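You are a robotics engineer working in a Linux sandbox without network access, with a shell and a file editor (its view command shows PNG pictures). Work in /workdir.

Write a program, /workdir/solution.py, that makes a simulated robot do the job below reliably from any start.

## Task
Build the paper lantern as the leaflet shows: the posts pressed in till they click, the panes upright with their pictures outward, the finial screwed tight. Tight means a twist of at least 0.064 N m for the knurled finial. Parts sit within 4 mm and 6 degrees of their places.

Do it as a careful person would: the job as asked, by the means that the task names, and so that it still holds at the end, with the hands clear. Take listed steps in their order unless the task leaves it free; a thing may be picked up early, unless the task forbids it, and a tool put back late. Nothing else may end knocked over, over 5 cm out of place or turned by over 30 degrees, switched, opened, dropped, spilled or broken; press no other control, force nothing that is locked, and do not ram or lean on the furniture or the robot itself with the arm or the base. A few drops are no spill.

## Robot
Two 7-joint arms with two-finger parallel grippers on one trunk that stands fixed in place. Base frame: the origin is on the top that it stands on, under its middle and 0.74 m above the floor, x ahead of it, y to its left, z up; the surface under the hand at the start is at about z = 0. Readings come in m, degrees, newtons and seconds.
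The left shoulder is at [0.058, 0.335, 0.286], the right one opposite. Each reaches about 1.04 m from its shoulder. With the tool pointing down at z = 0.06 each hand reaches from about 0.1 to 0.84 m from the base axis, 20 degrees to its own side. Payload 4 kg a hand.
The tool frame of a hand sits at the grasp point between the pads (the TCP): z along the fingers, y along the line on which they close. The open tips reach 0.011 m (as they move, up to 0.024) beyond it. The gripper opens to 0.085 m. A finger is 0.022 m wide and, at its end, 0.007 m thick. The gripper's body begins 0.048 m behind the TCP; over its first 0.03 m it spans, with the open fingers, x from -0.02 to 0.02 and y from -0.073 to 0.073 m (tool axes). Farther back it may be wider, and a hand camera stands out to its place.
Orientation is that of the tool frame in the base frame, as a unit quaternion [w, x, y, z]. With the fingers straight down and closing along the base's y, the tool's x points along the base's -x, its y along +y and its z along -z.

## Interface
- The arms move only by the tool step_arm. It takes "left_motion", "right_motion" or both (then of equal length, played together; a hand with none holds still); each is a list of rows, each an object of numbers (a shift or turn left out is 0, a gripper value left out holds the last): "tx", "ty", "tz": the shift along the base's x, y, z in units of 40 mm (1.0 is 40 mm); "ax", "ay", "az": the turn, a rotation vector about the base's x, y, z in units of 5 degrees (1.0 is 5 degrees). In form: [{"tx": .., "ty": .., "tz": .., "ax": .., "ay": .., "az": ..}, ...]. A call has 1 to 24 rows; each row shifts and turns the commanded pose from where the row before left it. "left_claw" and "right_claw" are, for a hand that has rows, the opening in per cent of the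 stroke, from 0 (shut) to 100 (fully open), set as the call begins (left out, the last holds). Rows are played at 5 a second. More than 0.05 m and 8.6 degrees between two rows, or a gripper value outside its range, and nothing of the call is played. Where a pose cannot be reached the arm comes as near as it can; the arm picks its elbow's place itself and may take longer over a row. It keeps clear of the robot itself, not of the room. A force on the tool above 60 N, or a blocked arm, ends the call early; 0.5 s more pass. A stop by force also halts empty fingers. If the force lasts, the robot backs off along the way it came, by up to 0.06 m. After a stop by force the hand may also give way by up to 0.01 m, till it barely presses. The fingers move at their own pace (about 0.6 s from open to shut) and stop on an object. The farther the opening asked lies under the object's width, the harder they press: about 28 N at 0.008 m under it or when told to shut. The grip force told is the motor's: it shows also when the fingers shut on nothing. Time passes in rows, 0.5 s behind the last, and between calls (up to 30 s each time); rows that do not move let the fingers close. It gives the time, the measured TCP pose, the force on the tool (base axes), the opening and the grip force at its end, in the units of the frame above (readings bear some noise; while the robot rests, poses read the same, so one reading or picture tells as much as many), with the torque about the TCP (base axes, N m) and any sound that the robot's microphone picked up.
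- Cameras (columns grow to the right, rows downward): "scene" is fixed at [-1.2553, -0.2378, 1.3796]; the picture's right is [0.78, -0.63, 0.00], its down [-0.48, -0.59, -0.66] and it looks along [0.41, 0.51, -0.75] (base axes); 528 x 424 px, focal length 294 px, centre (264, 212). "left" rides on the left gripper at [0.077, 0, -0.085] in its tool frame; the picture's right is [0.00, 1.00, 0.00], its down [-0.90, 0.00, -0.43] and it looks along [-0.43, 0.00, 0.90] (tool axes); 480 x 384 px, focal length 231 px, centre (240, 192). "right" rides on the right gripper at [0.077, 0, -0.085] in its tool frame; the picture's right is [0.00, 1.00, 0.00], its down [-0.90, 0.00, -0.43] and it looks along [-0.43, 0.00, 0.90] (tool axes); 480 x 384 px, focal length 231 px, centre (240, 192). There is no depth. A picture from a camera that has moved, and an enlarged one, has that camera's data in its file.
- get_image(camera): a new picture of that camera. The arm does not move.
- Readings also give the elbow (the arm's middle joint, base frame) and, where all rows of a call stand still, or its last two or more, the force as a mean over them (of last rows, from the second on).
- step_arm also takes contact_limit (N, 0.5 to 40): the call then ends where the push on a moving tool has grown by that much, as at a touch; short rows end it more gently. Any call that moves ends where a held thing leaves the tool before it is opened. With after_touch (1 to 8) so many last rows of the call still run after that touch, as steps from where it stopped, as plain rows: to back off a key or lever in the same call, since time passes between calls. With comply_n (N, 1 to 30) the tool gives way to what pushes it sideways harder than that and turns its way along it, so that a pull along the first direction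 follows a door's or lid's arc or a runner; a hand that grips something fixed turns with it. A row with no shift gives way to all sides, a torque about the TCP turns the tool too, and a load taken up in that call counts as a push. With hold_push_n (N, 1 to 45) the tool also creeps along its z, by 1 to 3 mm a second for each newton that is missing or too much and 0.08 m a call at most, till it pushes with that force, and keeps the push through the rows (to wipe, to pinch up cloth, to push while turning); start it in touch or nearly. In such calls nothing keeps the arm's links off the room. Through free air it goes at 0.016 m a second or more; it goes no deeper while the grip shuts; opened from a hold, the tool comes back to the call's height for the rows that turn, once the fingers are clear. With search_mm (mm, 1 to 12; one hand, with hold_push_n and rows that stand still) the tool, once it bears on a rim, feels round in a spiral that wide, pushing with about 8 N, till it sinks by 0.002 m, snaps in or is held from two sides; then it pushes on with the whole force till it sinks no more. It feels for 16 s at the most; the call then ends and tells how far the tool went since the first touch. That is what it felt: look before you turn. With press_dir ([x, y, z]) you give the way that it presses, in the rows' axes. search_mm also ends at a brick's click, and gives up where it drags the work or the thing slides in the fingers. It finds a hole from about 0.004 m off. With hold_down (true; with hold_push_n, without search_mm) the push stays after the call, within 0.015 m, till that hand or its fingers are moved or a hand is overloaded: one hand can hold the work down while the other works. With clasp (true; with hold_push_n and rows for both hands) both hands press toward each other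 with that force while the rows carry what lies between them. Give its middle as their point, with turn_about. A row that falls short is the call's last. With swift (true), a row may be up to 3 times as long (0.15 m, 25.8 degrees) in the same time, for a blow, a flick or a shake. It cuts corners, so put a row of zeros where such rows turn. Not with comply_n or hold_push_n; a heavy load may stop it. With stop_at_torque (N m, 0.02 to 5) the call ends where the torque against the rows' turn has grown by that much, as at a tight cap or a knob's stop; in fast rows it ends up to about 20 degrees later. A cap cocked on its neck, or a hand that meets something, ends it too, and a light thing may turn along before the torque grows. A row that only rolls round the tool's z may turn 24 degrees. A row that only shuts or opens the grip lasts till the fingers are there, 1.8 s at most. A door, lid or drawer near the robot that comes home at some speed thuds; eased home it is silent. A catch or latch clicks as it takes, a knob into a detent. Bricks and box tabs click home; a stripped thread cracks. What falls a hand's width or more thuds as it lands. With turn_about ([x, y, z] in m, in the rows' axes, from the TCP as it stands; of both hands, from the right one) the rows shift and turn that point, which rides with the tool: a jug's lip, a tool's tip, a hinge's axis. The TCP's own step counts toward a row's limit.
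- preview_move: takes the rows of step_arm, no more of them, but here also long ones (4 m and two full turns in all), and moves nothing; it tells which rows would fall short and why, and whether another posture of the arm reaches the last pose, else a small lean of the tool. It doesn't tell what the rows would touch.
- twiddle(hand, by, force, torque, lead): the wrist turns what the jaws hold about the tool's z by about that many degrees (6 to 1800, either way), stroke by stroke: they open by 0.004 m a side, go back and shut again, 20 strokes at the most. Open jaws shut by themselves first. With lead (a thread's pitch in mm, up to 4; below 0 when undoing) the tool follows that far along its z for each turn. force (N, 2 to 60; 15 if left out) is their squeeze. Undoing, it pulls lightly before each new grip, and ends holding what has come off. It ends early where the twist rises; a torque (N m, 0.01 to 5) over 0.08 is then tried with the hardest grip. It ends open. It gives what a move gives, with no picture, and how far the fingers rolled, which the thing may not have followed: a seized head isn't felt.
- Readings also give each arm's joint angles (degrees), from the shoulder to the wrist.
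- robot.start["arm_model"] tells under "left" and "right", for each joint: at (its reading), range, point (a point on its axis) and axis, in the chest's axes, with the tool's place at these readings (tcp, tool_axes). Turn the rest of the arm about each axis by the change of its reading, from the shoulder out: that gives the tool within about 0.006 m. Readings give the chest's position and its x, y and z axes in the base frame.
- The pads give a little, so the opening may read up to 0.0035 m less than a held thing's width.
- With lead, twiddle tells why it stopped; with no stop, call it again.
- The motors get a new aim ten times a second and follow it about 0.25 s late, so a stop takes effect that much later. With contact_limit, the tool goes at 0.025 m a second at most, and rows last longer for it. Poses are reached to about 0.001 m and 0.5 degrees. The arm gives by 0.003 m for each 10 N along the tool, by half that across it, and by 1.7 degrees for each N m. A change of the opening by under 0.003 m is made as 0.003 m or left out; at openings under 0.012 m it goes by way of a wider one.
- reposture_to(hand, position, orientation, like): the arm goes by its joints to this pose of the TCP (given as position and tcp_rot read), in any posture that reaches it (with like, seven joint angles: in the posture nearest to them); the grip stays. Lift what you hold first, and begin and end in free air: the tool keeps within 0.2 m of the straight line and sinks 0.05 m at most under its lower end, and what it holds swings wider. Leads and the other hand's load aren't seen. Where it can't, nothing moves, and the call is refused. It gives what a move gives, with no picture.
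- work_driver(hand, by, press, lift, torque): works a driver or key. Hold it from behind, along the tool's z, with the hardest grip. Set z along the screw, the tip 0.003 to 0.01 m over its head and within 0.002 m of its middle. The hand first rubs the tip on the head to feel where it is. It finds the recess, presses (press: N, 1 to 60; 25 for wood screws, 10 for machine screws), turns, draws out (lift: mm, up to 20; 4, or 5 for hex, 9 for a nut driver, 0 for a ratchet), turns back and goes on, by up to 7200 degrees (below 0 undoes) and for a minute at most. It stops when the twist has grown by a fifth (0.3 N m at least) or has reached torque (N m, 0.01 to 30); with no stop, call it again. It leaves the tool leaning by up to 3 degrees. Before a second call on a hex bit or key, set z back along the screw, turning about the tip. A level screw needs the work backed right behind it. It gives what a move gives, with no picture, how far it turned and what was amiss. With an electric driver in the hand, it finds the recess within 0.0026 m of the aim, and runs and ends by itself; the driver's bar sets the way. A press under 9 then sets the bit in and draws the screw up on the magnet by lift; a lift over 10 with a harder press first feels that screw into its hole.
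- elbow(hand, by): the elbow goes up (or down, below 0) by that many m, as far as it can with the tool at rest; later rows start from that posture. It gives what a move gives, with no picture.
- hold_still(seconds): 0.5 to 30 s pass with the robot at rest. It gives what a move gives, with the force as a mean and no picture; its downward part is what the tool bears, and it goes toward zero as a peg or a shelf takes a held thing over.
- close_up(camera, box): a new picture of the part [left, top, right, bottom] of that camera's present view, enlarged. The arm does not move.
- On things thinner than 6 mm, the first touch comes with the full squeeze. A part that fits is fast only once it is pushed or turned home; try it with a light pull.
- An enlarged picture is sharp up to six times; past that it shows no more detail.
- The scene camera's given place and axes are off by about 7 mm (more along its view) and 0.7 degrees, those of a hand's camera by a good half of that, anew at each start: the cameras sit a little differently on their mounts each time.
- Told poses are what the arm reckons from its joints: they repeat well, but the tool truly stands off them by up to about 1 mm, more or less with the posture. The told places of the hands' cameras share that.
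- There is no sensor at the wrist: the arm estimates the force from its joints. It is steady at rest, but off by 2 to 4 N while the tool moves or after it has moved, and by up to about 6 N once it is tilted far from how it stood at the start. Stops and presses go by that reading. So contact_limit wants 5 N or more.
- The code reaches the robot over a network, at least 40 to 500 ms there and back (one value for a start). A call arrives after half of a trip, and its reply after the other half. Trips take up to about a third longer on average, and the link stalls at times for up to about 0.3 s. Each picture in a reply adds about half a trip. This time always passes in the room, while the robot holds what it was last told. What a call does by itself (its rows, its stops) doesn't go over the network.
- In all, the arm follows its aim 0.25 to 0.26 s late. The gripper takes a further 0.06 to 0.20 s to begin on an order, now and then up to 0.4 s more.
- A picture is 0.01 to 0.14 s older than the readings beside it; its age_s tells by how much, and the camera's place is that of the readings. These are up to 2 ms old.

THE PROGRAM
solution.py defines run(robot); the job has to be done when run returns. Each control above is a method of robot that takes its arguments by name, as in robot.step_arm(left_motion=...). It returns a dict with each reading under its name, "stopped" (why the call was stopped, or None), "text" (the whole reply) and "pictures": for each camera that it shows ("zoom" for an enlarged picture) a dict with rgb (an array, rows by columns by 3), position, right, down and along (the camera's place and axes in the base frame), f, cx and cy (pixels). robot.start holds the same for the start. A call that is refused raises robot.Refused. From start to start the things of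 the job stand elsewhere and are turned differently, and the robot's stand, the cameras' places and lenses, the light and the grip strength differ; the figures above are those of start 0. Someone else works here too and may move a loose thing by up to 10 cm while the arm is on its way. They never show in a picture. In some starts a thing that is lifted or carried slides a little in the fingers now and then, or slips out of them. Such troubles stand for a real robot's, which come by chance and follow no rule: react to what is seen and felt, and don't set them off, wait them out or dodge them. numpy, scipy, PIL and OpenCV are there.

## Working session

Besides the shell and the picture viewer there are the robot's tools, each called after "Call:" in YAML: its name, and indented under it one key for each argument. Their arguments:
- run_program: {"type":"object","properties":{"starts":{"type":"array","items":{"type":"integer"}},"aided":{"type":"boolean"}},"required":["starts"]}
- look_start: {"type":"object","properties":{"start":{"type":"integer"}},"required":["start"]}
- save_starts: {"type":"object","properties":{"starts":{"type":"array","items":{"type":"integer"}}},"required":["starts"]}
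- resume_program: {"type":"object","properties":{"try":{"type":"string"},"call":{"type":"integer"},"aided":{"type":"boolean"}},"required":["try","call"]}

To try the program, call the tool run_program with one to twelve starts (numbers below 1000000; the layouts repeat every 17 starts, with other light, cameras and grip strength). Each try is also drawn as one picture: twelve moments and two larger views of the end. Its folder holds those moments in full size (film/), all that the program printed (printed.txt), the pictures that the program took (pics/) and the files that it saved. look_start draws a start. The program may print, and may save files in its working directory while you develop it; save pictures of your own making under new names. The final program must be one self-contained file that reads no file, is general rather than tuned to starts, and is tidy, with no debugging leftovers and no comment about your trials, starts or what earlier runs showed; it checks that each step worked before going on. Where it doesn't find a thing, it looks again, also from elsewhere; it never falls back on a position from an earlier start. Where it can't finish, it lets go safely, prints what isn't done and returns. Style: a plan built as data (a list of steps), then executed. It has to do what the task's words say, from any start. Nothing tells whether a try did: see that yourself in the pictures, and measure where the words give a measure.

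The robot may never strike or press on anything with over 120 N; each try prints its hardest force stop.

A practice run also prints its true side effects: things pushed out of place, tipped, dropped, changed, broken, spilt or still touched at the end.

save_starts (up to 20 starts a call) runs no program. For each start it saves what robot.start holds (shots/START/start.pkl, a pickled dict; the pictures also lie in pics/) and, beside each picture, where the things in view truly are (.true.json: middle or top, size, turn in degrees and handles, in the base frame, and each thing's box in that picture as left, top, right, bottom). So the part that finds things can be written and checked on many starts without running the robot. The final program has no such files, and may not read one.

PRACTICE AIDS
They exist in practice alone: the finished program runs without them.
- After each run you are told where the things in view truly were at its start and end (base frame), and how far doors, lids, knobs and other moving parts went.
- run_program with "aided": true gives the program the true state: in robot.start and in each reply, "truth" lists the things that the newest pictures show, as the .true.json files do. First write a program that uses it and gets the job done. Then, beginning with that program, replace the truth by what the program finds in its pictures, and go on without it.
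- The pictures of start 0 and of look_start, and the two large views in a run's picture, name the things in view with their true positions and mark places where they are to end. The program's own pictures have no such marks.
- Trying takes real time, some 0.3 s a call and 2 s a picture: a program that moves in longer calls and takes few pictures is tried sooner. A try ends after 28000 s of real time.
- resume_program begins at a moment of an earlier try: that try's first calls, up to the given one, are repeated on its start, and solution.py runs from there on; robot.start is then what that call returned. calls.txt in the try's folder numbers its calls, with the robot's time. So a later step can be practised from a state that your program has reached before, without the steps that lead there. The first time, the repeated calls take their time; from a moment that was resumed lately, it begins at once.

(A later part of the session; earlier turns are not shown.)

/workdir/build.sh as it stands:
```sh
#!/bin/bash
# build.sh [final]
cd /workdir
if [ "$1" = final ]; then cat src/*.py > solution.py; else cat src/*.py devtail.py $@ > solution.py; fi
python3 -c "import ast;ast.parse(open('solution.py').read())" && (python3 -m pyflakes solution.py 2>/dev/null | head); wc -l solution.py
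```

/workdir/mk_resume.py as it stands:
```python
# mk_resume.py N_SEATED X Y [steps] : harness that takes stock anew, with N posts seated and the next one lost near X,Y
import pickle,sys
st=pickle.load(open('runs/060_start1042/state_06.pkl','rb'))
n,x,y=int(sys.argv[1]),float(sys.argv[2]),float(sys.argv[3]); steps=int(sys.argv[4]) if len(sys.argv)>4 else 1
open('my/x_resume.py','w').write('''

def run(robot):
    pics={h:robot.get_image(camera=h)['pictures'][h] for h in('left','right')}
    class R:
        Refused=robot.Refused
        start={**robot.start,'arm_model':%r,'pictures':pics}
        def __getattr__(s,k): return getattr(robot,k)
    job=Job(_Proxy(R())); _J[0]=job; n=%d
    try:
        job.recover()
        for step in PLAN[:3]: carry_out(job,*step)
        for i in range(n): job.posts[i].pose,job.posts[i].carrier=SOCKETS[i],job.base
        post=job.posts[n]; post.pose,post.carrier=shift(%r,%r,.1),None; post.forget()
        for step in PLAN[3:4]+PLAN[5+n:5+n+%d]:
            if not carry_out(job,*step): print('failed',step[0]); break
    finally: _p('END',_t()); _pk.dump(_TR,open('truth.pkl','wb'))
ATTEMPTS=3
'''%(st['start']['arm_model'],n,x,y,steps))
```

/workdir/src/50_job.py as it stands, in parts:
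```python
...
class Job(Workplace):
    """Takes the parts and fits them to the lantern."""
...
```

View /workdir/my/end_063.png

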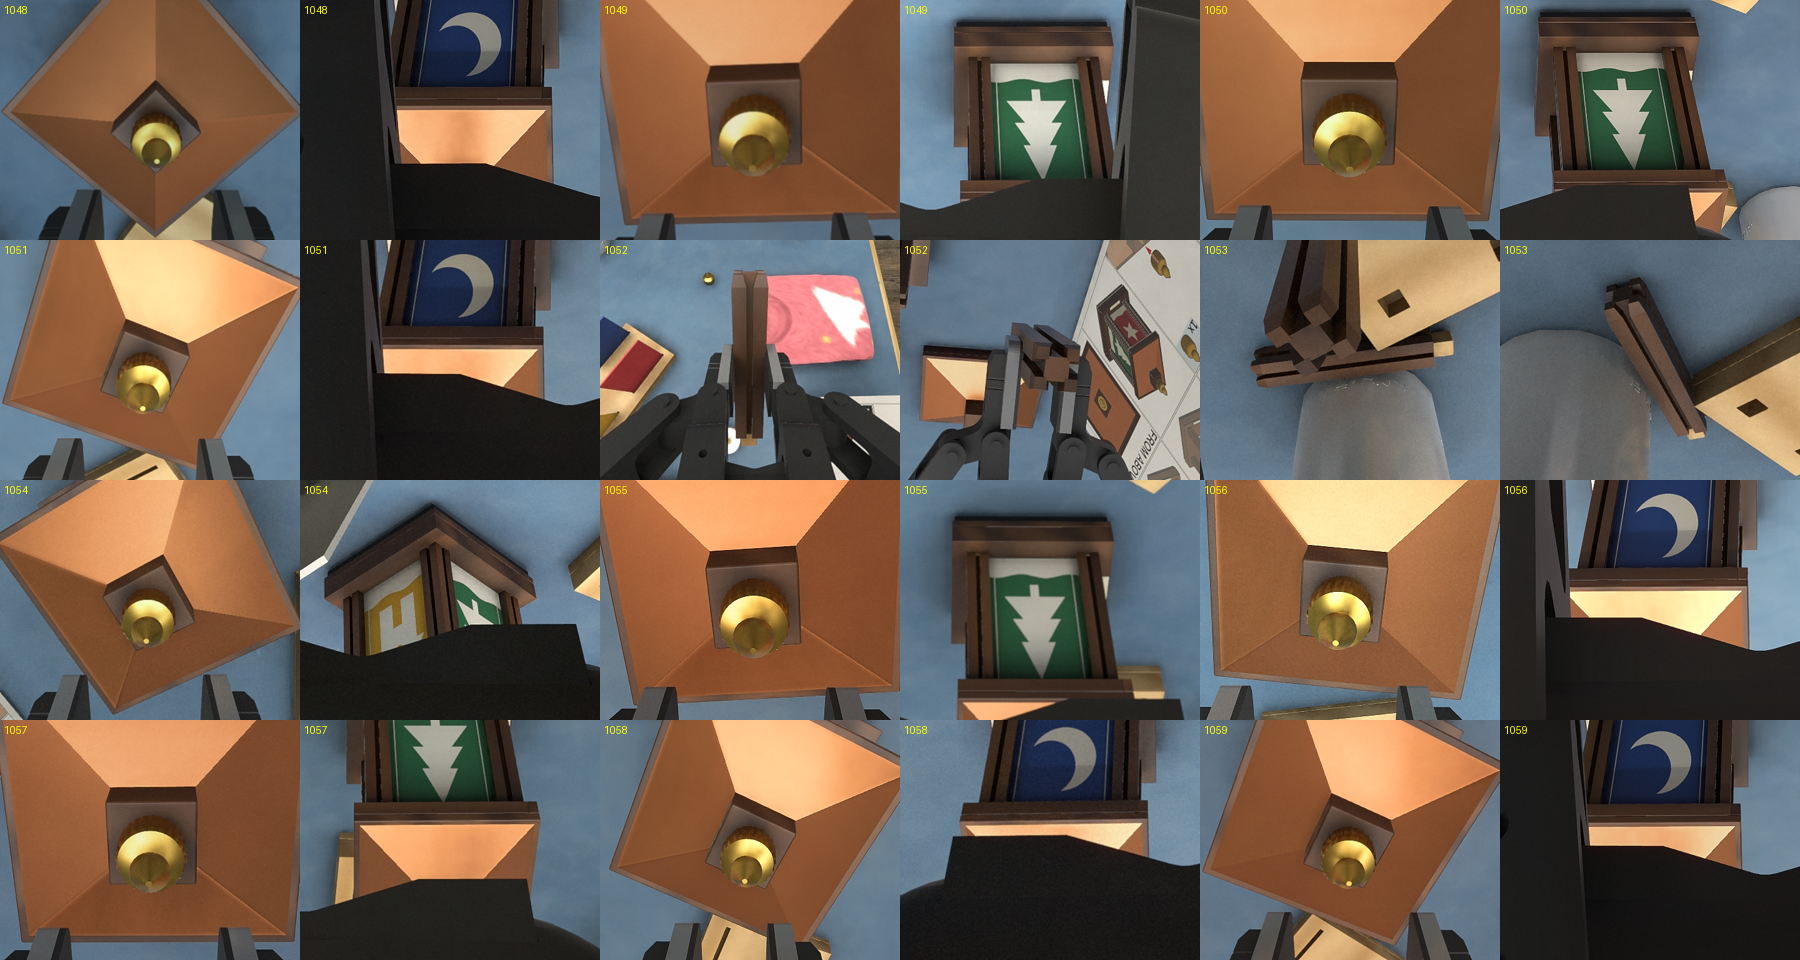

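```bash
cd /workdir && python3 mk_resume.py 1 0.16 -0.34 3 && ./build.sh my/x_resume.py
```

```text
2920 solution.py
```

Call:
resume_program:
  try: "063_start1053"
  call: 166
  aided: true

```text
start 1053: the program ran to its end; ended at 568 s after 225 calls; force stops 0; side effects: none; picture: runs/067_start1053/film.png
truly, at the start (base frame, m): battery tea light middle [0.46, 0.009, 0.019], turned 78.0 degrees; star pane middle [0.261, 0.261, 0.058], turned -87.0 degrees; tree pane middle [0.194, 0.141, 0.058], turned -87.0 degrees; moon pane middle [0.187, 0.257, 0.058], turned -87.0 degrees; house pane middle [0.274, 0.146, 0.058], turned -87.0 degrees; lantern roof middle [0.385, -0.231, 0.029], turned -109.0 degrees; grooved post middle [0.158, -0.34, 0.069], turned -58.0 degrees; grooved post middle [0.209, -0.308, 0.069], turned -58.0 degrees; grooved post middle [0.19, -0.39, 0.069], turned -58.0 degrees; leaflet middle [0.604, -0.07, 0.133], turned -90.0 degrees; lantern base middle [0.3, -0.05, 0.013], turned -90.0 degrees; folded pink t-shirt middle [0.539, 0.285, 0.031], turned 91.0 degrees; folded pink t-shirt middle [0.54, 0.294, 0.01], turned 89.0 degrees; pane rack middle [0.227, 0.201, 0.011], turned -87.0 degrees; teal pen cap middle [0.501, -0.724, 0.036], turned 90.0 degrees; brass ring middle [0.56, -0.724, 0.016], turned 90.0 degrees
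truly, at the end (base frame, m): battery tea light middle [0.46, 0.009, 0.019], turned 78.0 degrees; star pane middle [0.261, 0.261, 0.058], turned -87.0 degrees; tree pane middle [0.194, 0.141, 0.058], turned -87.0 degrees; moon pane middle [0.187, 0.257, 0.058], turned -87.0 degrees; house pane middle [0.274, 0.146, 0.058], turned -87.0 degrees; lantern roof middle [0.338, -0.204, 0.029], turned -111.0 degrees; grooved post middle [0.345, -0.005, 0.073], turned -90.0 degrees; grooved post middle [0.345, -0.095, 0.073], turned -90.0 degrees; grooved post middle [0.255, -0.095, 0.073], turned 180.0 degrees; grooved post middle [0.255, -0.005, 0.073], turned -90.0 degrees; lantern base middle [0.3, -0.05, 0.013], turned -90.0 degrees; post rack middle [0.199, -0.349, 0.011], turned -58.0 degrees; pane rack middle [0.227, 0.201, 0.011], turned -87.0 degrees; leaflet middle [0.604, -0.07, 0.133], turned -90.0 degrees
```

```bash
cd /workdir && cat > my/x_cfg.py <<'EOF'

_SEED=3; _DROPS={'post':2}
PLAN=PLAN[:9]
_mf=Job.means_for
def _means(self,part):
    if isinstance(part,Post) and part.carrier is None and self.used[self.fish_out,part]<1: return [self.fish_out]+_mf(self,part)
    return _mf(self,part)
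Job.means_for=_means
EOF
./build.sh my/x_drop.py my/x_cfg.py
```

```text
2934 solution.py
```

Call:
run_program:
  starts: [342,344,346,348,350,352,354,356]
  aided: true

```text
start 342: the program ran to its end; ended at 852 s after 555 calls; force stops 0; side effects: none; picture: runs/068_start342/film.png
truly, at the start (base frame, m): battery tea light middle [0.421, -0.313, 0.019], turned 31.0 degrees; star pane middle [0.301, 0.34, 0.058], turned -75.0 degrees; tree pane middle [0.26, 0.208, 0.058], turned -75.0 degrees; moon pane middle [0.23, 0.32, 0.058], turned -75.0 degrees; house pane middle [0.337, 0.229, 0.058], turned -75.0 degrees; lantern roof middle [0.405, -0.2, 0.029], turned -90.0 degrees; grooved post middle [0.196, -0.26, 0.069], turned -67.0 degrees; grooved post middle [0.251, -0.236, 0.069], turned -67.0 degrees; grooved post middle [0.22, -0.315, 0.069], turned -67.0 degrees; grooved post middle [0.275, -0.291, 0.069], turned -67.0 degrees; knurled finial middle [0.43, 0.017, 0.012], turned 55.0 degrees; leaflet middle [0.604, -0.02, 0.133], turned -90.0 degrees; lantern base middle [0.3, 0.0, 0.013], turned -90.0 degrees; folded pink t-shirt middle [0.539, 0.335, 0.031], turned 91.0 degrees; pane rack middle [0.281, 0.274, 0.011], turned -75.0 degrees; folded pink t-shirt middle [0.54, 0.344, 0.01], turned 89.0 degrees
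truly, at the end (base frame, m): battery tea light middle [0.421, -0.313, 0.019], turned 31.0 degrees; star pane middle [0.301, 0.34, 0.058], turned -75.0 degrees; tree pane middle [0.26, 0.208, 0.058], turned -75.0 degrees; moon pane middle [0.23, 0.32, 0.058], turned -75.0 degrees; house pane middle [0.337, 0.229, 0.058], turned -75.0 degrees; lantern roof middle [0.405, -0.2, 0.029], turned -90.0 degrees; grooved post middle [0.255, 0.045, 0.073], turned -180.0 degrees; grooved post middle [0.345, -0.045, 0.073], turned -90.0 degrees; grooved post middle [0.255, -0.045, 0.073], turned -180.0 degrees; grooved post middle [0.345, 0.045, 0.073], turned -90.0 degrees; knurled finial middle [0.441, 0.18, 0.016], turned -79.0 degrees; lantern base middle [0.3, 0.0, 0.013], turned -90.0 degrees; post rack middle [0.236, -0.275, 0.011], turned -67.0 degrees; leaflet middle [0.604, -0.02, 0.133], turned -90.0 degrees; pane rack middle [0.281, 0.274, 0.011], turned -75.0 degrees
pressing in post 3: the post has left the fingers
pressing in post 3: the post is not seen in its place
pressing in post 4: the post has left the fingers
pressing in post 4: the post is not seen in its place
The lantern is built.

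start 344: the program ran to its end; ended at 537 s after 390 calls; force stops 0; side effects: none; picture: runs/068_start344/film.png
truly, at the start (base frame, m): battery tea light middle [0.424, -0.031, 0.019], turned 100.0 degrees; star pane middle [0.246, 0.296, 0.058], turned -85.0 degrees; tree pane middle [0.182, 0.174, 0.058], turned -85.0 degrees; house pane middle [0.262, 0.181, 0.058], turned -85.0 degrees; lantern roof middle [0.414, -0.256, 0.029], turned -87.0 degrees; grooved post middle [0.239, -0.281, 0.069], turned -83.0 degrees; grooved post middle [0.299, -0.274, 0.069], turned -83.0 degrees; grooved post middle [0.246, -0.34, 0.069], turned -83.0 degrees; grooved post middle [0.306, -0.333, 0.069], turned -83.0 degrees; leaflet middle [0.604, -0.02, 0.133], turned -90.0 degrees; lantern base middle [0.3, 0.0, 0.013], turned -90.0 degrees; teal pen cap middle [0.501, -0.674, 0.036], turned 90.0 degrees; folded pink t-shirt middle [0.539, 0.335, 0.031], turned 91.0 degrees; brass ring middle [0.56, -0.674, 0.016], turned 90.0 degrees; post rack middle [0.272, -0.307, 0.011], turned -83.0 degrees; folded pink t-shirt middle [0.54, 0.344, 0.01], turned 89.0 degrees
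truly, at the end (base frame, m): battery tea light middle [0.424, -0.031, 0.019], turned 100.0 degrees; star pane middle [0.246, 0.296, 0.058], turned -85.0 degrees; tree pane middle [0.182, 0.174, 0.058], turned -85.0 degrees; moon pane middle [0.172, 0.289, 0.058], turned -85.0 degrees; house pane middle [0.262, 0.181, 0.058], turned -85.0 degrees; lantern roof middle [0.414, -0.256, 0.029], turned -87.0 degrees; grooved post middle [0.345, 0.045, 0.073], turned -90.0 degrees; grooved post middle [0.345, -0.045, 0.073], turned -91.0 degrees; grooved post middle [0.255, -0.044, 0.073], turned 89.0 degrees; grooved post middle [0.255, 0.046, 0.073], turned -90.0 degrees; lantern base middle [0.3, 0.0, 0.013], turned -90.0 degrees; post rack middle [0.272, -0.307, 0.011], turned -83.0 degrees; pane rack middle [0.214, 0.235, 0.011], turned -85.0 degrees; leaflet middle [0.604, -0.02, 0.133], turned -90.0 degrees
pressing in post 2: the post has left the fingers
pressing in post 4: the post has left the fingers
The lantern is built.

start 346: the program ran to its end; ended at 769 s after 487 calls; force stops 0; side effects: none; picture: runs/068_start346/film.png
truly, at the start (base frame, m): battery tea light middle [0.181, -0.292, 0.019], turned 179.0 degrees; star pane middle [0.288, 0.358, 0.058], turned -98.0 degrees; tree pane middle [0.198, 0.253, 0.058], turned -98.0 degrees; moon pane middle [0.214, 0.368, 0.058], turned -98.0 degrees; house pane middle [0.277, 0.242, 0.058], turned -98.0 degrees; lantern roof middle [0.35, -0.175, 0.029], turned -80.0 degrees; grooved post middle [0.059, -0.129, 0.069], turned -73.0 degrees; grooved post middle [0.116, -0.111, 0.069], turned -73.0 degrees; grooved post middle [0.077, -0.186, 0.069], turned -73.0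 degrees; knurled finial middle [0.366, 0.077, 0.012], turned -53.0 degrees; folded pink t-shirt middle [0.489, 0.385, 0.031], turned 91.0 degrees; folded pink t-shirt middle [0.49, 0.393, 0.01], turned 89.0 degrees; leaflet middle [0.554, 0.03, 0.133], turned -90.0 degrees; pane rack middle [0.243, 0.306, 0.011], turned -98.0 degrees; lantern base middle [0.25, 0.05, 0.013], turned -90.0 degrees
truly, at the end (base frame, m): battery tea light middle [0.181, -0.292, 0.019], turned 179.0 degrees; star pane middle [0.288, 0.358, 0.058], turned -98.0 degrees; tree pane middle [0.198, 0.253, 0.058], turned -98.0 degrees; moon pane middle [0.214, 0.368, 0.058], turned -98.0 degrees; house pane middle [0.277, 0.242, 0.058], turned -98.0 degrees; lantern roof middle [0.35, -0.175, 0.029], turned -80.0 degrees; grooved post middle [0.295, 0.005, 0.073], turned -90.0 degrees; grooved post middle [0.205, 0.005, 0.073], turned 0.0 degrees; grooved post middle [0.295, 0.095, 0.073], turned -90.0 degrees; grooved post middle [0.205, 0.095, 0.073], turned 90.0 degrees; knurled finial middle [0.46, -0.381, 0.016], turned 150.0 degrees; lantern base middle [0.25, 0.05, 0.013], turned -90.0 degrees; post rack middle [0.097, -0.148, 0.011], turned -73.0 degrees; leaflet middle [0.554, 0.03, 0.133], turned -90.0 degrees; pane rack middle [0.243, 0.306, 0.011], turned -98.0 degrees
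pressing in post 3: the post has left the fingers
pressing in post 4: the post has left the fingers
pressing in post 4: the post is not seen in its place
The lantern is built.

start 348: the program ran to its end; ended at 773 s after 500 calls; force stops 0; side effects: none; picture: runs/068_start348/film.png
truly, at the start (base frame, m): battery tea light middle [0.323, -0.302, 0.019], turned -164.0 degrees; star pane middle [0.355, 0.394, 0.058], turned -108.0 degrees; tree pane middle [0.249, 0.306, 0.058], turned -108.0 degrees; moon pane middle [0.284, 0.417, 0.058], turned -108.0 degrees; house pane middle [0.325, 0.282, 0.058], turned -108.0 degrees; lantern roof middle [0.422, -0.115, 0.029], turned -88.0 degrees; grooved post middle [0.249, -0.11, 0.069], turned -83.0 degrees; grooved post middle [0.309, -0.103, 0.069], turned -83.0 degrees; grooved post middle [0.256, -0.17, 0.069], turned -83.0 degrees; grooved post middle [0.315, -0.163, 0.069], turned -83.0 degrees; knurled finial middle [0.32, -0.016, 0.012], turned 34.0 degrees; post rack middle [0.282, -0.137, 0.011], turned -83.0 degrees; leaflet middle [0.604, 0.08, 0.133], turned -90.0 degrees; lantern base middle [0.3, 0.1, 0.013], turned -90.0 degrees; pane rack middle [0.302, 0.35, 0.011], turned -108.0 degrees; folded pink t-shirt middle [0.539, 0.435, 0.031], turned 91.0 degrees
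truly, at the end (base frame, m): battery tea light middle [0.323, -0.302, 0.019], turned -164.0 degrees; star pane middle [0.355, 0.394, 0.058], turned -108.0 degrees; tree pane middle [0.249, 0.306, 0.058], turned -108.0 degrees; moon pane middle [0.284, 0.417, 0.058], turned -108.0 degrees; house pane middle [0.325, 0.282, 0.058], turned -108.0 degrees; lantern roof middle [0.422, -0.115, 0.029], turned -88.0 degrees; grooved post middle [0.255, 0.055, 0.073], turned -90.0 degrees; grooved post middle [0.255, 0.145, 0.073], turned -90.0 degrees; grooved post middle [0.345, 0.055, 0.073], turned -90.0 degrees; grooved post middle [0.345, 0.145, 0.073], turned -88.0 degrees; knurled finial middle [0.46, 0.18, 0.016], turned 169.0 degrees; lantern base middle [0.3, 0.1, 0.013], turned -90.0 degrees; post rack middle [0.281, -0.137, 0.011], turned -84.0 degrees; leaflet middle [0.604, 0.08, 0.133], turned -90.0 degrees; pane rack middle [0.302, 0.35, 0.011], turned -108.0 degrees
pressing in post 1: the post has left the fingers
pressing in post 2: the post has left the fingers
pressing in post 2: the post has left the fingers
pressing in post 2: the post is not seen in its place
pressing in post 2: the post does not find its socket
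The lantern is built.

start 350: the program ran to its end; ended at 605 s after 445 calls; force stops 0; side effects: none; picture: runs/068_start350/film.png
truly, at the start (base frame, m): battery tea light middle [0.446, -0.02, 0.019], turned 62.0 degrees; star pane middle [0.246, 0.321, 0.058], turned -74.0 degrees; tree pane middle [0.207, 0.189, 0.058], turned -74.0 degrees; moon pane middle [0.175, 0.301, 0.058], turned -74.0 degrees; house pane middle [0.284, 0.212, 0.058], turned -74.0 degrees; lantern roof middle [0.419, -0.251, 0.029], turned -89.0 degrees; grooved post middle [0.252, -0.141, 0.069], turned -110.0 degrees; grooved post middle [0.308, -0.161, 0.069], turned -110.0 degrees; grooved post middle [0.231, -0.197, 0.069], turned -110.0 degrees; grooved post middle [0.288, -0.218, 0.069], turned -110.0 degrees; folded pink t-shirt middle [0.539, 0.335, 0.031], turned 91.0 degrees; folded pink t-shirt middle [0.54, 0.343, 0.01], turned 89.0 degrees; leaflet middle [0.604, -0.02, 0.133], turned -90.0 degrees; post rack middle [0.27, -0.179, 0.011], turned -110.0 degrees; pane rack middle [0.227, 0.255, 0.011], turned -74.0 degrees; lantern base middle [0.3, 0.0, 0.013], turned -90.0 degrees
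truly, at the end (base frame, m): battery tea light middle [0.446, -0.02, 0.019], turned 62.0 degrees; star pane middle [0.246, 0.321, 0.058], turned -74.0 degrees; tree pane middle [0.207, 0.189, 0.058], turned -74.0 degrees; moon pane middle [0.175, 0.301, 0.058], turned -74.0 degrees; house pane middle [0.284, 0.212, 0.058], turned -74.0 degrees; lantern roof middle [0.419, -0.251, 0.029], turned -89.0 degrees; grooved post middle [0.255, -0.045, 0.073], turned -90.0 degrees; grooved post middle [0.255, 0.045, 0.073], turned -90.0 degrees; grooved post middle [0.345, 0.045, 0.073], turned -90.0 degrees; grooved post middle [0.345, -0.045, 0.073], turned -90.0 degrees; knurled finial middle [0.491, -0.5, 0.016], turned 90.0 degrees; lantern base middle [0.3, 0.0, 0.013], turned -90.0 degrees; post rack middle [0.27, -0.179, 0.011], turned -110.0 degrees; leaflet middle [0.604, -0.02, 0.133], turned -90.0 degrees; pane rack middle [0.227, 0.255, 0.011], turned -74.0 degrees
pressing in post 2: the post has left the fingers
pressing in post 4: the post has left the fingers
pressing in post 4: the post has not clicked
pressing in post 4: the post does not sit right
The lantern is built.

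start 352: the program ran to its end; ended at 666 s after 378 calls; force stops 0; side effects: none; picture: runs/068_start352/film.png
truly, at the start (base frame, m): battery tea light middle [0.175, 0.151, 0.019], turned 156.0 degrees; star pane middle [0.325, 0.373, 0.058], turned -94.0 degrees; tree pane middle [0.244, 0.262, 0.058], turned -94.0 degrees; moon pane middle [0.251, 0.378, 0.058], turned -94.0 degrees; house pane middle [0.323, 0.257, 0.058], turned -94.0 degrees; lantern roof middle [0.402, -0.109, 0.029], turned -88.0 degrees; grooved post middle [0.123, -0.08, 0.069], turned -62.0 degrees; grooved post middle [0.176, -0.052, 0.069], turned -62.0 degrees; grooved post middle [0.204, -0.105, 0.069], turned -62.0 degrees; knurled finial middle [0.459, 0.114, 0.012], turned -163.0 degrees; folded pink t-shirt middle [0.539, 0.435, 0.031], turned 91.0 degrees; folded pink t-shirt middle [0.54, 0.444, 0.01], turned 89.0 degrees; leaflet middle [0.604, 0.08, 0.133], turned -90.0 degrees; lantern base middle [0.3, 0.1, 0.013], turned -90.0 degrees; post rack middle [0.163, -0.093, 0.011], turned -62.0 degrees; pink t-shirt middle [0.528, 0.784, 0.03], its own corners (two of the hem, then the upper outer ends) [[0.563, 0.772, 0.002], [0.554, 0.714, 0.002], [0.572, 0.751, 0.023], [0.494, 0.783, 0.002]], the middle of its top edge [0.495, 0.72, 0.002], 21% lying open
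truly, at the end (base frame, m): battery tea light middle [0.175, 0.151, 0.019], turned 156.0 degrees; star pane middle [0.325, 0.373, 0.058], turned -94.0 degrees; tree pane middle [0.244, 0.262, 0.058], turned -94.0 degrees; moon pane middle [0.251, 0.378, 0.058], turned -94.0 degrees; house pane middle [0.323, 0.257, 0.058], turned -94.0 degrees; lantern roof middle [0.402, -0.109, 0.029], turned -88.0 degrees; grooved post middle [0.255, 0.145, 0.073], turned -90.0 degrees; grooved post middle [0.345, 0.145, 0.073], turned -90.0 degrees; grooved post middle [0.345, 0.055, 0.073], turned -90.0 degrees; grooved post middle [0.255, 0.055, 0.073], turned -89.0 degrees; knurled finial middle [0.449, -0.389, 0.016], turned -75.0 degrees; lantern base middle [0.3, 0.1, 0.013], turned -90.0 degrees; post rack middle [0.163, -0.093, 0.011], turned -62.0 degrees; pane rack middle [0.285, 0.317, 0.011], turned -94.0 degrees; leaflet middle [0.604, 0.08, 0.133], turned -90.0 degrees; teal pen cap middle [0.501, -0.574, 0.036], turned 90.0 degrees
pressing in post 2: the post has left the fingers
pressing in post 4: the post has left the fingers
pressing in post 4: the post has left the fingers
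The lantern is built.

start 354: the program ran to its end; ended at 771 s after 477 calls; force stops 0; side effects: none; picture: runs/068_start354/film.png
truly, at the start (base frame, m): battery tea light middle [0.186, -0.1, 0.019], turned -40.0 degrees; star pane middle [0.317, 0.275, 0.058], turned -125.0 degrees; tree pane middle [0.19, 0.222, 0.058], turned -125.0 degrees; moon pane middle [0.256, 0.318, 0.058], turned -125.0 degrees; house pane middle [0.256, 0.177, 0.058], turned -125.0 degrees; lantern roof middle [0.42, -0.187, 0.029], turned -89.0 degrees; grooved post middle [0.258, -0.25, 0.069], turned -95.0 degrees; grooved post middle [0.317, -0.256, 0.069], turned -95.0 degrees; grooved post middle [0.252, -0.31, 0.069], turned -95.0 degrees; grooved post middle [0.312, -0.316, 0.069], turned -95.0 degrees; leaflet middle [0.604, -0.02, 0.133], turned -90.0 degrees; lantern base middle [0.3, 0.0, 0.013], turned -90.0 degrees; post rack middle [0.285, -0.283, 0.011], turned -95.0 degrees; folded pink t-shirt middle [0.539, 0.335, 0.031], turned 91.0 degrees; pane rack middle [0.253, 0.249, 0.011], turned -125.0 degrees; teal pen cap middle [0.501, -0.674, 0.036], turned 90.0 degrees
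truly, at the end (base frame, m): battery tea light middle [0.186, -0.1, 0.019], turned -40.0 degrees; star pane middle [0.317, 0.275, 0.058], turned -125.0 degrees; tree pane middle [0.19, 0.222, 0.058], turned -125.0 degrees; moon pane middle [0.256, 0.318, 0.058], turned -125.0 degrees; house pane middle [0.256, 0.177, 0.058], turned -125.0 degrees; lantern roof middle [0.42, -0.187, 0.029], turned -89.0 degrees; grooved post middle [0.257, -0.046, 0.073], turned 1.0 degrees; grooved post middle [0.255, 0.044, 0.073], turned 90.0 degrees; grooved post middle [0.345, 0.045, 0.073], turned -89.0 degrees; grooved post middle [0.347, -0.045, 0.073], turned -89.0 degrees; knurled finial middle [0.381, 0.528, 0.016], turned 120.0 degrees; lantern base middle [0.301, 0.0, 0.013], turned -89.0 degrees; leaflet middle [0.604, -0.02, 0.133], turned -90.0 degrees; post rack middle [0.285, -0.283, 0.011], turned -95.0 degrees; pane rack middle [0.253, 0.249, 0.011], turned -125.0 degrees
pressing in post 3: the post has left the fingers
pressing in post 4: the post has left the fingers
The lantern is built.

start 356: the program ran to its end; ended at 676 s after 472 calls; force stops 0; side effects: none; picture: runs/068_start356/film.png
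truly, at the start (base frame, m): battery tea light middle [0.46, 0.009, 0.019], turned 78.0 degrees; star pane middle [0.261, 0.261, 0.058], turned -87.0 degrees; tree pane middle [0.194, 0.141, 0.058], turned -87.0 degrees; moon pane middle [0.187, 0.257, 0.058], turned -87.0 degrees; house pane middle [0.274, 0.146, 0.058], turned -87.0 degrees; lantern roof middle [0.385, -0.231, 0.029], turned -109.0 degrees; grooved post middle [0.158, -0.34, 0.069], turned -58.0 degrees; grooved post middle [0.19, -0.39, 0.069], turned -58.0 degrees; grooved post middle [0.241, -0.358, 0.069], turned -58.0 degrees; leaflet middle [0.604, -0.07, 0.133], turned -90.0 degrees; post rack middle [0.2, -0.349, 0.011], turned -58.0 degrees; lantern base middle [0.3, -0.05, 0.013], turned -90.0 degrees; folded pink t-shirt middle [0.539, 0.285, 0.031], turned 91.0 degrees; folded pink t-shirt middle [0.54, 0.294, 0.01], turned 89.0 degrees
truly, at the end (base frame, m): battery tea light middle [0.46, 0.009, 0.019], turned 78.0 degrees; star pane middle [0.261, 0.261, 0.058], turned -87.0 degrees; tree pane middle [0.194, 0.141, 0.058], turned -87.0 degrees; moon pane middle [0.187, 0.257, 0.058], turned -87.0 degrees; house pane middle [0.274, 0.146, 0.058], turned -87.0 degrees; lantern roof middle [0.385, -0.231, 0.029], turned -109.0 degrees; grooved post middle [0.345, -0.005, 0.073], turned -90.0 degrees; grooved post middle [0.255, -0.095, 0.073], turned 0.0 degrees; grooved post middle [0.345, -0.095, 0.073], turned 1.0 degrees; grooved post middle [0.255, -0.005, 0.073], turned -90.0 degrees; knurled finial middle [0.45, 0.11, 0.016], turned 148.0 degrees; lantern base middle [0.3, -0.05, 0.013], turned -90.0 degrees; post rack middle [0.199, -0.349, 0.011], turned -58.0 degrees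; pane rack middle [0.227, 0.201, 0.011], turned -87.0 degrees; leaflet middle [0.604, -0.07, 0.133], turned -90.0 degrees
pressing in post 1: the post has left the fingers
pressing in post 1: the post does not find its socket
pressing in post 3: the post has left the fingers
pressing in post 3: the fingers missed the post
pressing in post 3: the post has left the fingers
The lantern is built.
```

```bash
cd /workdir; for s in 342 344 346 348 350 352 354 356; do echo "== $s"; grep -E "DROP|  > |TROUBLE|STEP pressing" runs/068_start$s/log.txt | grep -v "no hand can take" | cut -c1-110; done
```

```text
== 342
  > stand_aside finial t136
  > lay_aside finial t136
  > stand_aside finial t183
STEP pressing in post 1 t244 call 146
STEP pressing in post 2 t289 call 177
STEP pressing in post 3 t342 call 211
   DROP post (254.0 46.0 168.2|y-0.4 t0.3) share 0.97
   TROUBLE t370 the post has left the fingers
   TROUBLE t398 the post is not seen in its place
  > fish_out post t451
  > hand_round post t496
  > present right t510
STEP pressing in post 4 t576 call 378
   DROP post (255.0 -46.5 168.8|y90.0 t0.1) share 0.93
   TROUBLE t600 the post has left the fingers
   TROUBLE t664 the post is not seen in its place
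  > fish_out post t703
  > hand_round post t754
  > present left t767
== 344
  > stand_aside finial t123
  > lay_aside finial t123
  > stand_aside finial t158
STEP pressing in post 1 t211 call 139
STEP pressing in post 2 t262 call 176
   DROP post (306.0 -332.7 40.9|y7.2 t0.1) share 0.02
   TROUBLE t287 the post has left the fingers
STEP pressing in post 3 t331 call 230
STEP pressing in post 4 t377 call 265
   DROP post (248.3 -229.5 88.4|y4.7 t0.5) share 0.35
   TROUBLE t395 the post has left the fingers
  > fish_out post t420
  > hand_round post t466
  > present right t481
== 346
  > stand_aside finial t137
STEP pressing in post 1 t199 call 113
STEP pressing in post 2 t248 call 145
STEP pressing in post 3 t297 call 177
   DROP post (181.2 6.4 171.1|y5.6 t0.1) share 0.75
   TROUBLE t319 the post has left the fingers
  > fish_out post t360
  > hand_round post t407
  > present right t423
STEP pressing in post 4 t490 call 306
   DROP post (187.8 -19.6 143.7|y3.2 t0.0) share 0.73
   TROUBLE t513 the post has left the fingers
   TROUBLE t542 the post is not seen in its place
  > fish_out post t586
  > hand_round post t657
  > present left t676
== 348
  > stand_aside finial t114
  > lay_aside finial t114
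  > stand_aside finial t159
STEP pressing in post 1 t217 call 134
   DROP post (331.9 -7.7 171.0|y3.2 t0.2) share 0.88
   TROUBLE t237 the post has left the fingers
STEP pressing in post 2 t329 call 213
   TROUBLE t346 the post has left the fingers
   DROP post (346.9 55.0 170.5|y0.2 t0.4) share 0.93
   TROUBLE t390 the post has left the fingers
   TROUBLE t418 the post is not seen in its place
  > fish_out post t470
  > hand_round post t518
  > present right t540
   TROUBLE t633 the post does not find its socket
STEP pressing in post 3 t662 call 429
STEP pressing in post 4 t719 call 465
== 350
  > stand_aside finial t113
STEP pressing in post 1 t152 call 105
STEP pressing in post 2 t200 call 138
   DROP post (285.9 -216.8 85.0|y70.0 t0.2) share 0.25
   TROUBLE t226 the post has left the fingers
  > fish_out post t250
  > hand_round post t299
  > present left t312
STEP pressing in post 3 t368 call 266
STEP pressing in post 4 t410 call 299
   DROP post (252.7 -68.9 136.8|y84.9 t0.3) share 0.73
   TROUBLE t442 the post has left the fingers
   TROUBLE t494 the post has not clicked
   TROUBLE t499 the post does not sit right
== 352
  > stand_aside finial t145
  > lay_aside finial t205
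  > stand_aside finial t248
STEP pressing in post 1 t314 call 169
STEP pressing in post 2 t378 call 208
   DROP post (152.7 -133.3 170.4|y28.9 t0.2) share 0.31
   TROUBLE t410 the post has left the fingers
STEP pressing in post 3 t518 call 289
STEP pressing in post 4 t584 call 324
   TROUBLE t612 the post has left the fingers
   DROP post (255.7 56.0 169.3|y0.2 t0.2) share 0.96
   TROUBLE t645 the post has left the fingers
== 354
  > stand_aside finial t136
STEP pressing in post 1 t197 call 111
STEP pressing in post 2 t242 call 140
STEP pressing in post 3 t290 call 170
   DROP post (319.0 -255.0 41.1|y85.0 t0.1) share 0.10
   TROUBLE t309 the post has left the fingers
  > fish_out post t348
  > hand_round post t404
  > present left t421
STEP pressing in post 4 t493 call 302
   DROP post (257.6 -147.8 104.4|y87.3 t0.3) share 0.49
   TROUBLE t518 the post has left the fingers
  > fish_out post t549
  > hand_round post t613
  > present left t701
== 356
  > stand_aside finial t135
STEP pressing in post 1 t188 call 115
   DROP post (181.7 -246.2 104.2|y38.4 t1.6) share 0.44
   TROUBLE t210 the post has left the fingers
   TROUBLE t301 the post does not find its socket
STEP pressing in post 2 t327 call 213
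STEP pressing in post 3 t380 call 247
   DROP post (242.2 -357.2 127.8|y31.2 t0.2) share 0.27
   TROUBLE t399 the post has left the fingers
  > fish_out post t428
   TROUBLE t456 the fingers missed the post
  > hand_round post t502
   TROUBLE t516 the post has left the fingers
  > hand_round post t550
  > present right t570
STEP pressing in post 4 t632 call 439
```

```bash
cd /workdir && awk '/fish_out post t428/,/present right t570/' runs/068_start356/log.txt | grep -v "preview:" | cut -c1-260 | sed 's/J[-0-9,]* //' | head -90
```

```text
  > fish_out post t428
   grasp post left pick (171.4 -271.0 48.4|y-63.6 t142.7) strain 0.00 place (360.0 589.0 27.0|y-90.0 t180.0) strain 0.41 cpu1.1
      #291 t434.7 step r n11  P[246.8, -364.3, 259.2] F[0.7, 0.8, 0.2] w84.7/0 
      #292 t437.5 step r n11  P[329.1, -501.8, 365.2] F[1.0, 0.2, 0.6] w84.7/0 
      #293 t439.3 step r n6  P[370.1, -569.8, 419.8] F[1.2, 1.1, 1.3] w84.7/0 
      #295 t441.9 step l n9 {'left_claw': 47.1} P[306.1, 241.0, 293.3] F[1.1, 1.5, 0.3] w40.5/0 
      #296 t444.3 step l n9 {'left_claw': 47.1} P[241.8, -86.9, 166.1] F[-0.5, 1.3, -1.2] w40.5/0 
      #297 t445.9 step l n5 {'left_claw': 47.1} P[209.0, -251.5, 104.3] F[-1.1, 1.6, -0.6] w40.5/0 
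   fit053 t446 post 0.66 (207.2 -374.8 32.3|y26.8 t90.3) | post[-2.5,-2.2,-2.2,-2.1,3.6,0] cpu0.0
      #300 t448.2 step l n3  P[196.6, -258.9, 79.5] F[-0.7, 1.6, 1.1] w40.5/0 
      #301 t450.9 step l n10 {'contact_limit': 9.0} P[169.5, -273.0, 44.9] F[0.8, 2.2, 1.7] w40.5/0 
   home_in [0.3 0.3 0.2] -> [0.3 0.3 0.2] ang 0.19
   fit054 t451 post 0.68 (207.6 -374.6 31.7|y26.4 t90.1) | post[0.5,0.2,-0.2,0,0.6,0] cpu0.0
      #303 t452.9 step l n4 {'left_claw': 0.0} P[169.7, -273.5, 45.2] F[1.0, 2.6, 1.1] w25.5/26 
      #304 t454.5 step l n4 {'left_claw': 47.1} P[169.7, -273.5, 45.2] F[1.0, 2.8, 1.0] w40.0/0 
      #305 t456.1 step l n5  P[210.6, -253.2, 97.4] F[-2.0, 2.4, -1.6] w40.0/0 
   TROUBLE t456 the fingers missed the post
      #307 t458.2 step l n7  P[210.8, -252.9, 185.5] F[-0.2, -1.2, -1.7] w40.0/0 
      #309 t460.8 step l n9  P[274.6, 76.0, 278.6] F[2.0, 1.3, -0.3] w40.0/0 
      #310 t463.2 step l n9  P[338.3, 405.3, 372.1] F[-0.2, -0.7, -2.3] w40.0/0 
      #311 t464.8 step l n5  P[369.7, 570.3, 419.8] F[0.7, -1.4, 0.4] w40.0/0 
      #313 t467.1 step r n7 {'right_claw': 100.0} P[241.4, -410.8, 217.3] F[0.6, -0.6, 0.6] w84.7/0 
      #316 t469.9 step r n9 {'right_claw': 100.0} P[251.9, -334.7, 217.2] F[1.1, -0.5, -0.2] w84.7/0 
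      #317 t471.5 step r n5 {'right_claw': 100.0} P[255.6, -295.6, 218.1] F[0.7, 0.6, 1.5] w84.7/0 
   fit055 t472 post rack 0.92 (200.2 -348.3 0.2|y31.7 t0.0) | post [-0.1,-0.5,0.1,0,0,0] cpu0.0
   fit056 t472 post 0.91 (210.1 -306.2 10.7|y31.7 t0.1) | post[0.5,0.7,0.5,-0.1,0.1,0] cpu0.0
      #320 t473.4 step r n4 {'right_claw': 100.0} P[268.0, -285.9, 295.0] F[2.0, -1.1, 1.1] w84.7/0 
      #323 t476.2 step r n9 {'right_claw': 100.0} P[224.3, -370.8, 294.9] F[2.7, 1.5, 0.8] w84.7/0 
      #324 t477.8 step r n5 {'right_claw': 100.0} P[201.0, -413.2, 294.5] F[1.2, -0.4, 1.3] w84.7/0 
   track057 t478 post 0.86 (209.7 -372.6 30.0|y-168.6 t89.8) [ 182. -320.   30.] r0.22 views 2 call 325 cpu1.5 true [([0.181, -0.321, 0.031], 90)]
      #327 t482.1 step r n9 {'right_claw': 100.0} P[230.9, -348.5, 211.3] F[1.4, -0.9, 0.5] w84.7/0 
      #328 t483.7 step r n5 {'right_claw': 100.0} P[246.5, -315.8, 169.6] F[0.6, 0.8, 0.7] w84.7/0 
      #331 t486.6 step r n9 {'right_claw': 100.0} P[185.5, -240.1, 219.1] F[2.0, 0.5, 1.9] w84.7/0 
      #332 t488.2 step r n5 {'right_claw': 100.0} P[155.9, -201.9, 242.8] F[3.6, 0.8, 1.3] w84.7/0 
      #335 t491.5 step r n11 {'right_claw': 100.0} P[329.2, -345.3, 227.1] F[2.4, -0.8, 2.5] w84.7/0 
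      #336 t494.3 step r n11 {'right_claw': 100.0} P[263.5, -378.9, 222.5] F[3.1, 0.9, 2.0] w84.7/0 
      #337 t497.1 step r n11 {'right_claw': 100.0} P[199.3, -413.6, 217.1] F[1.3, 2.0, 0.5] w84.7/0 
      #338 t500.0 step r n11 {'right_claw': 100.0} P[134.0, -447.2, 212.2] F[0.0, 1.1, -0.1] w84.7/0 
      #339 t501.8 step r n6 {'right_claw': 100.0} P[101.5, -464.6, 209.7] F[3.1, -0.6, 0.3] w84.7/0 
   track058 t502 post 0.81 (210.1 -372.7 31.4|y-151.6 t90.0) [ 182. -321.   31.] r0.10 views 3 call 340 cpu2.5 true [([0.181, -0.321, 0.031], 90)]
   TROUBLE t502 no hand can take the post where it is
  > hand_round post t502
   grasp post right pick (208.2 -369.6 49.8|y-61.5 t135.0) strain 0.00 place (208.2 -369.6 149.8|y-61.5 t135.0) strain 0.00 cpu0.2
      #342 t507.4 step r n9 {'right_claw': 47.1} P[230.4, -413.2, 99.1] F[-0.2, -0.1, -1.8] w40.5/0 
   fit059 t507 post 0.91 (209.6 -372.6 31.5|y-101.3 t89.8) | post[-0.4,0.2,0.3,0,0.5,-0.1] cpu0.0
      #345 t509.0 step r n3  P[222.3, -397.9, 81.1] F[-1.0, -0.5, -1.0] w40.5/0 
      #346 t511.4 step r n9 {'contact_limit': 9.0} P[208.0, -370.5, 50.3] F[-1.1, -0.7, -2.4] w40.5/0 
      #347 t512.4 step r n2  P[207.2, -369.5, 49.6] F[-1.7, -0.4, -2.5] w40.5/0 
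   home_in [-0.1  1.  -0.4] -> [0.7 0.  0.3] ang 0.16
   fit060 t512 post 0.92 (209.6 -373.2 32.2|y-123.5 t89.9) | post[0,-0.7,0.5,-0.2,0,0] cpu0.0
      #349 t514.4 step r n4 {'right_claw': 0.0} P[207.3, -369.6, 49.6] F[-1.6, -0.3, -2.5] w18.0/26 
      #351 t516.1 step r n5  P[207.5, -369.4, 79.9] F[-1.4, -0.5, -2.7] w0.0/18 stopped in row 5 (right hand): the held thing left the tool; the commanded pose is now the measured one
   TROUBLE t516 the post has left the fingers
      #353 t518.6 step r n9  P[207.6, -369.5, 184.8] F[-0.6, 0.4, -1.6] w0.0/18 
      #355 t520.5 step r n5 {'right_claw': 100.0} P[241.6, -411.6, 217.9] F[0.4, 0.8, 0.3] w84.7/0 
      #358 t523.3 step r n9 {'right_claw': 100.0} P[250.3, -334.3, 217.5] F[0.3, -0.2, 0.4] w84.7/0 
      #359 t524.9 step r n5 {'right_claw': 100.0} P[255.7, -296.4, 217.3] F[1.3, 0.0, 0.7] w84.7/0 
   fit061 t525 post rack 0.92 (200.1 -347.9 0.4|y31.7 t0.0) | post [-0.1,0.3,0.1,0,0,0] cpu0.0
   fit062 t525 post 0.91 (209.9 -305.9 10.9|y31.6 t0.1) | post[0.4,0.6,0.6,-0.1,0,-0.1] cpu0.0
      #362 t526.8 step r n4 {'right_claw': 100.0} P[268.1, -284.9, 295.2] F[2.6, -0.3, 1.2] w84.7/0 
      #365 t529.6 step r n9 {'right_claw': 100.0} P[223.8, -369.6, 294.2] F[4.0, -1.1, -0.2] w84.7/0 
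      #366 t531.2 step r n5 {'right_claw': 100.0} P[201.3, -411.5, 294.3] F[2.9, 1.2, 1.8] w84.7/0 
   track063 t531 post 0.86 (211.1 -374.3 30.5|y-160.1 t89.8) [ 183. -322.   31.] r0.22 views 2 call 367 cpu1.5 true [([0.183, -0.323, 0.031], 90)]
      #369 t535.5 step r n9 {'right_claw': 100.0} P[229.2, -334.3, 210.9] F[1.1, 0.9, 0.0] w84.7/0 
      #370 t537.1 step r n5 {'right_claw': 100.0} P[242.2, -294.8, 169.4] F[0.4, 0.7, 1.1] w84.7/0 
      #373 t540.0 step r n9 {'right_claw': 100.0} P[218.8, -392.0, 218.5] F[2.2, 2.3, -0.8] w84.7/0 
      #374 t541.6 step r n5 {'right_claw': 100.0} P[207.3, -439.8, 243.3] F[1.8, -0.8, 1.9] w84.7/0 
      #377 t544.9 step r n11 {'right_claw': 100.0} P[188.9, -355.7, 207.7] F[-0.2, -1.3, 2.1] w84.7/0 
      #378 t547.7 step r n11 {'right_claw': 100.0} P[171.4, -271.3, 170.8] F[1.9, 0.6, 1.8] w84.7/0 
      #379 t549.5 step r n6 {'right_claw': 100.0} P[162.4, -229.5, 152.7] F[3.9, -0.5, 2.2] w84.7/0 
   track064 t550 post 0.85 (211.3 -374.1 31.6|y-167.3 t90.1) [ 183. -322.   32.] r0.10 views 3 call 380 cpu2.7 true [([0.183, -0.323, 0.031], 90)]
   TROUBLE t550 no hand can take the post where it is
  > hand_round post t550
   grasp post right pick (203.9 -360.4 50.0|y-61.5 t135.1) strain 0.00 place (203.9 -360.4 150.0|y-61.5 t135.1) strain 0.00 cpu0.2
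      #382 t554.9 step r n6 {'right_claw': 47.1} P[176.2, -264.1, 180.1] F[2.8, 1.9, 2.2] w40.0/0 
      #383 t557.3 step r n9 {'right_claw': 47.1} P[201.6, -333.6, 179.6] F[0.8, 2.4, -0.1] w40.0/0 
      #384 t559.7 step r n9 {'right_claw': 47.1} P[227.9, -404.0, 179.8] F[0.2, 1.9, -2.3] w40.0/0 
      #385 t560.9 step r n3 {'right_claw': 47.1} P[227.8, -403.5, 99.5] F[0.0, 0.9, -0.3] w40.0/0 
   fit065 t561 post 0.91 (210.9 -374.7 31.4|y-90.0 t89.7) | post[-0.5,-0.5,0.2,0.3,0.3,0] cpu0.0
      #388 t562.5 step r n3  P[218.9, -389.4, 82.2] F[-0.2, -0.1, -0.8] w40.0/0 
      #389 t565.1 step r n10 {'contact_limit': 9.0} P[204.4, -360.8, 49.8] F[0.2, 0.5, -1.5] w40.0/0 
      #390 t566.1 step r n2  P[203.3, -361.2, 50.0] F[1.1, 0.1, -1.9] w40.0/0 
   home_in [-0.9 -0.2  0.1] -> [ 0.2  0.2 -0.1] ang 0.28
   fit066 t566 post 0.92 (211.0 -375.1 32.1|y-129.2 t89.9) | post[0.2,-0.4,0.4,-0.2,-0.1,0] cpu0.0
      #392 t568.1 step r n4 {'right_claw': 0.0} P[203.3, -361.2, 49.9] F[1.2, 0.1, -2.0] w18.0/26 
      #394 t569.8 step r n5  P[202.9, -361.3, 80.1] F[-0.7, 0.4, -3.2] w18.0/26 
  > present right t570
```

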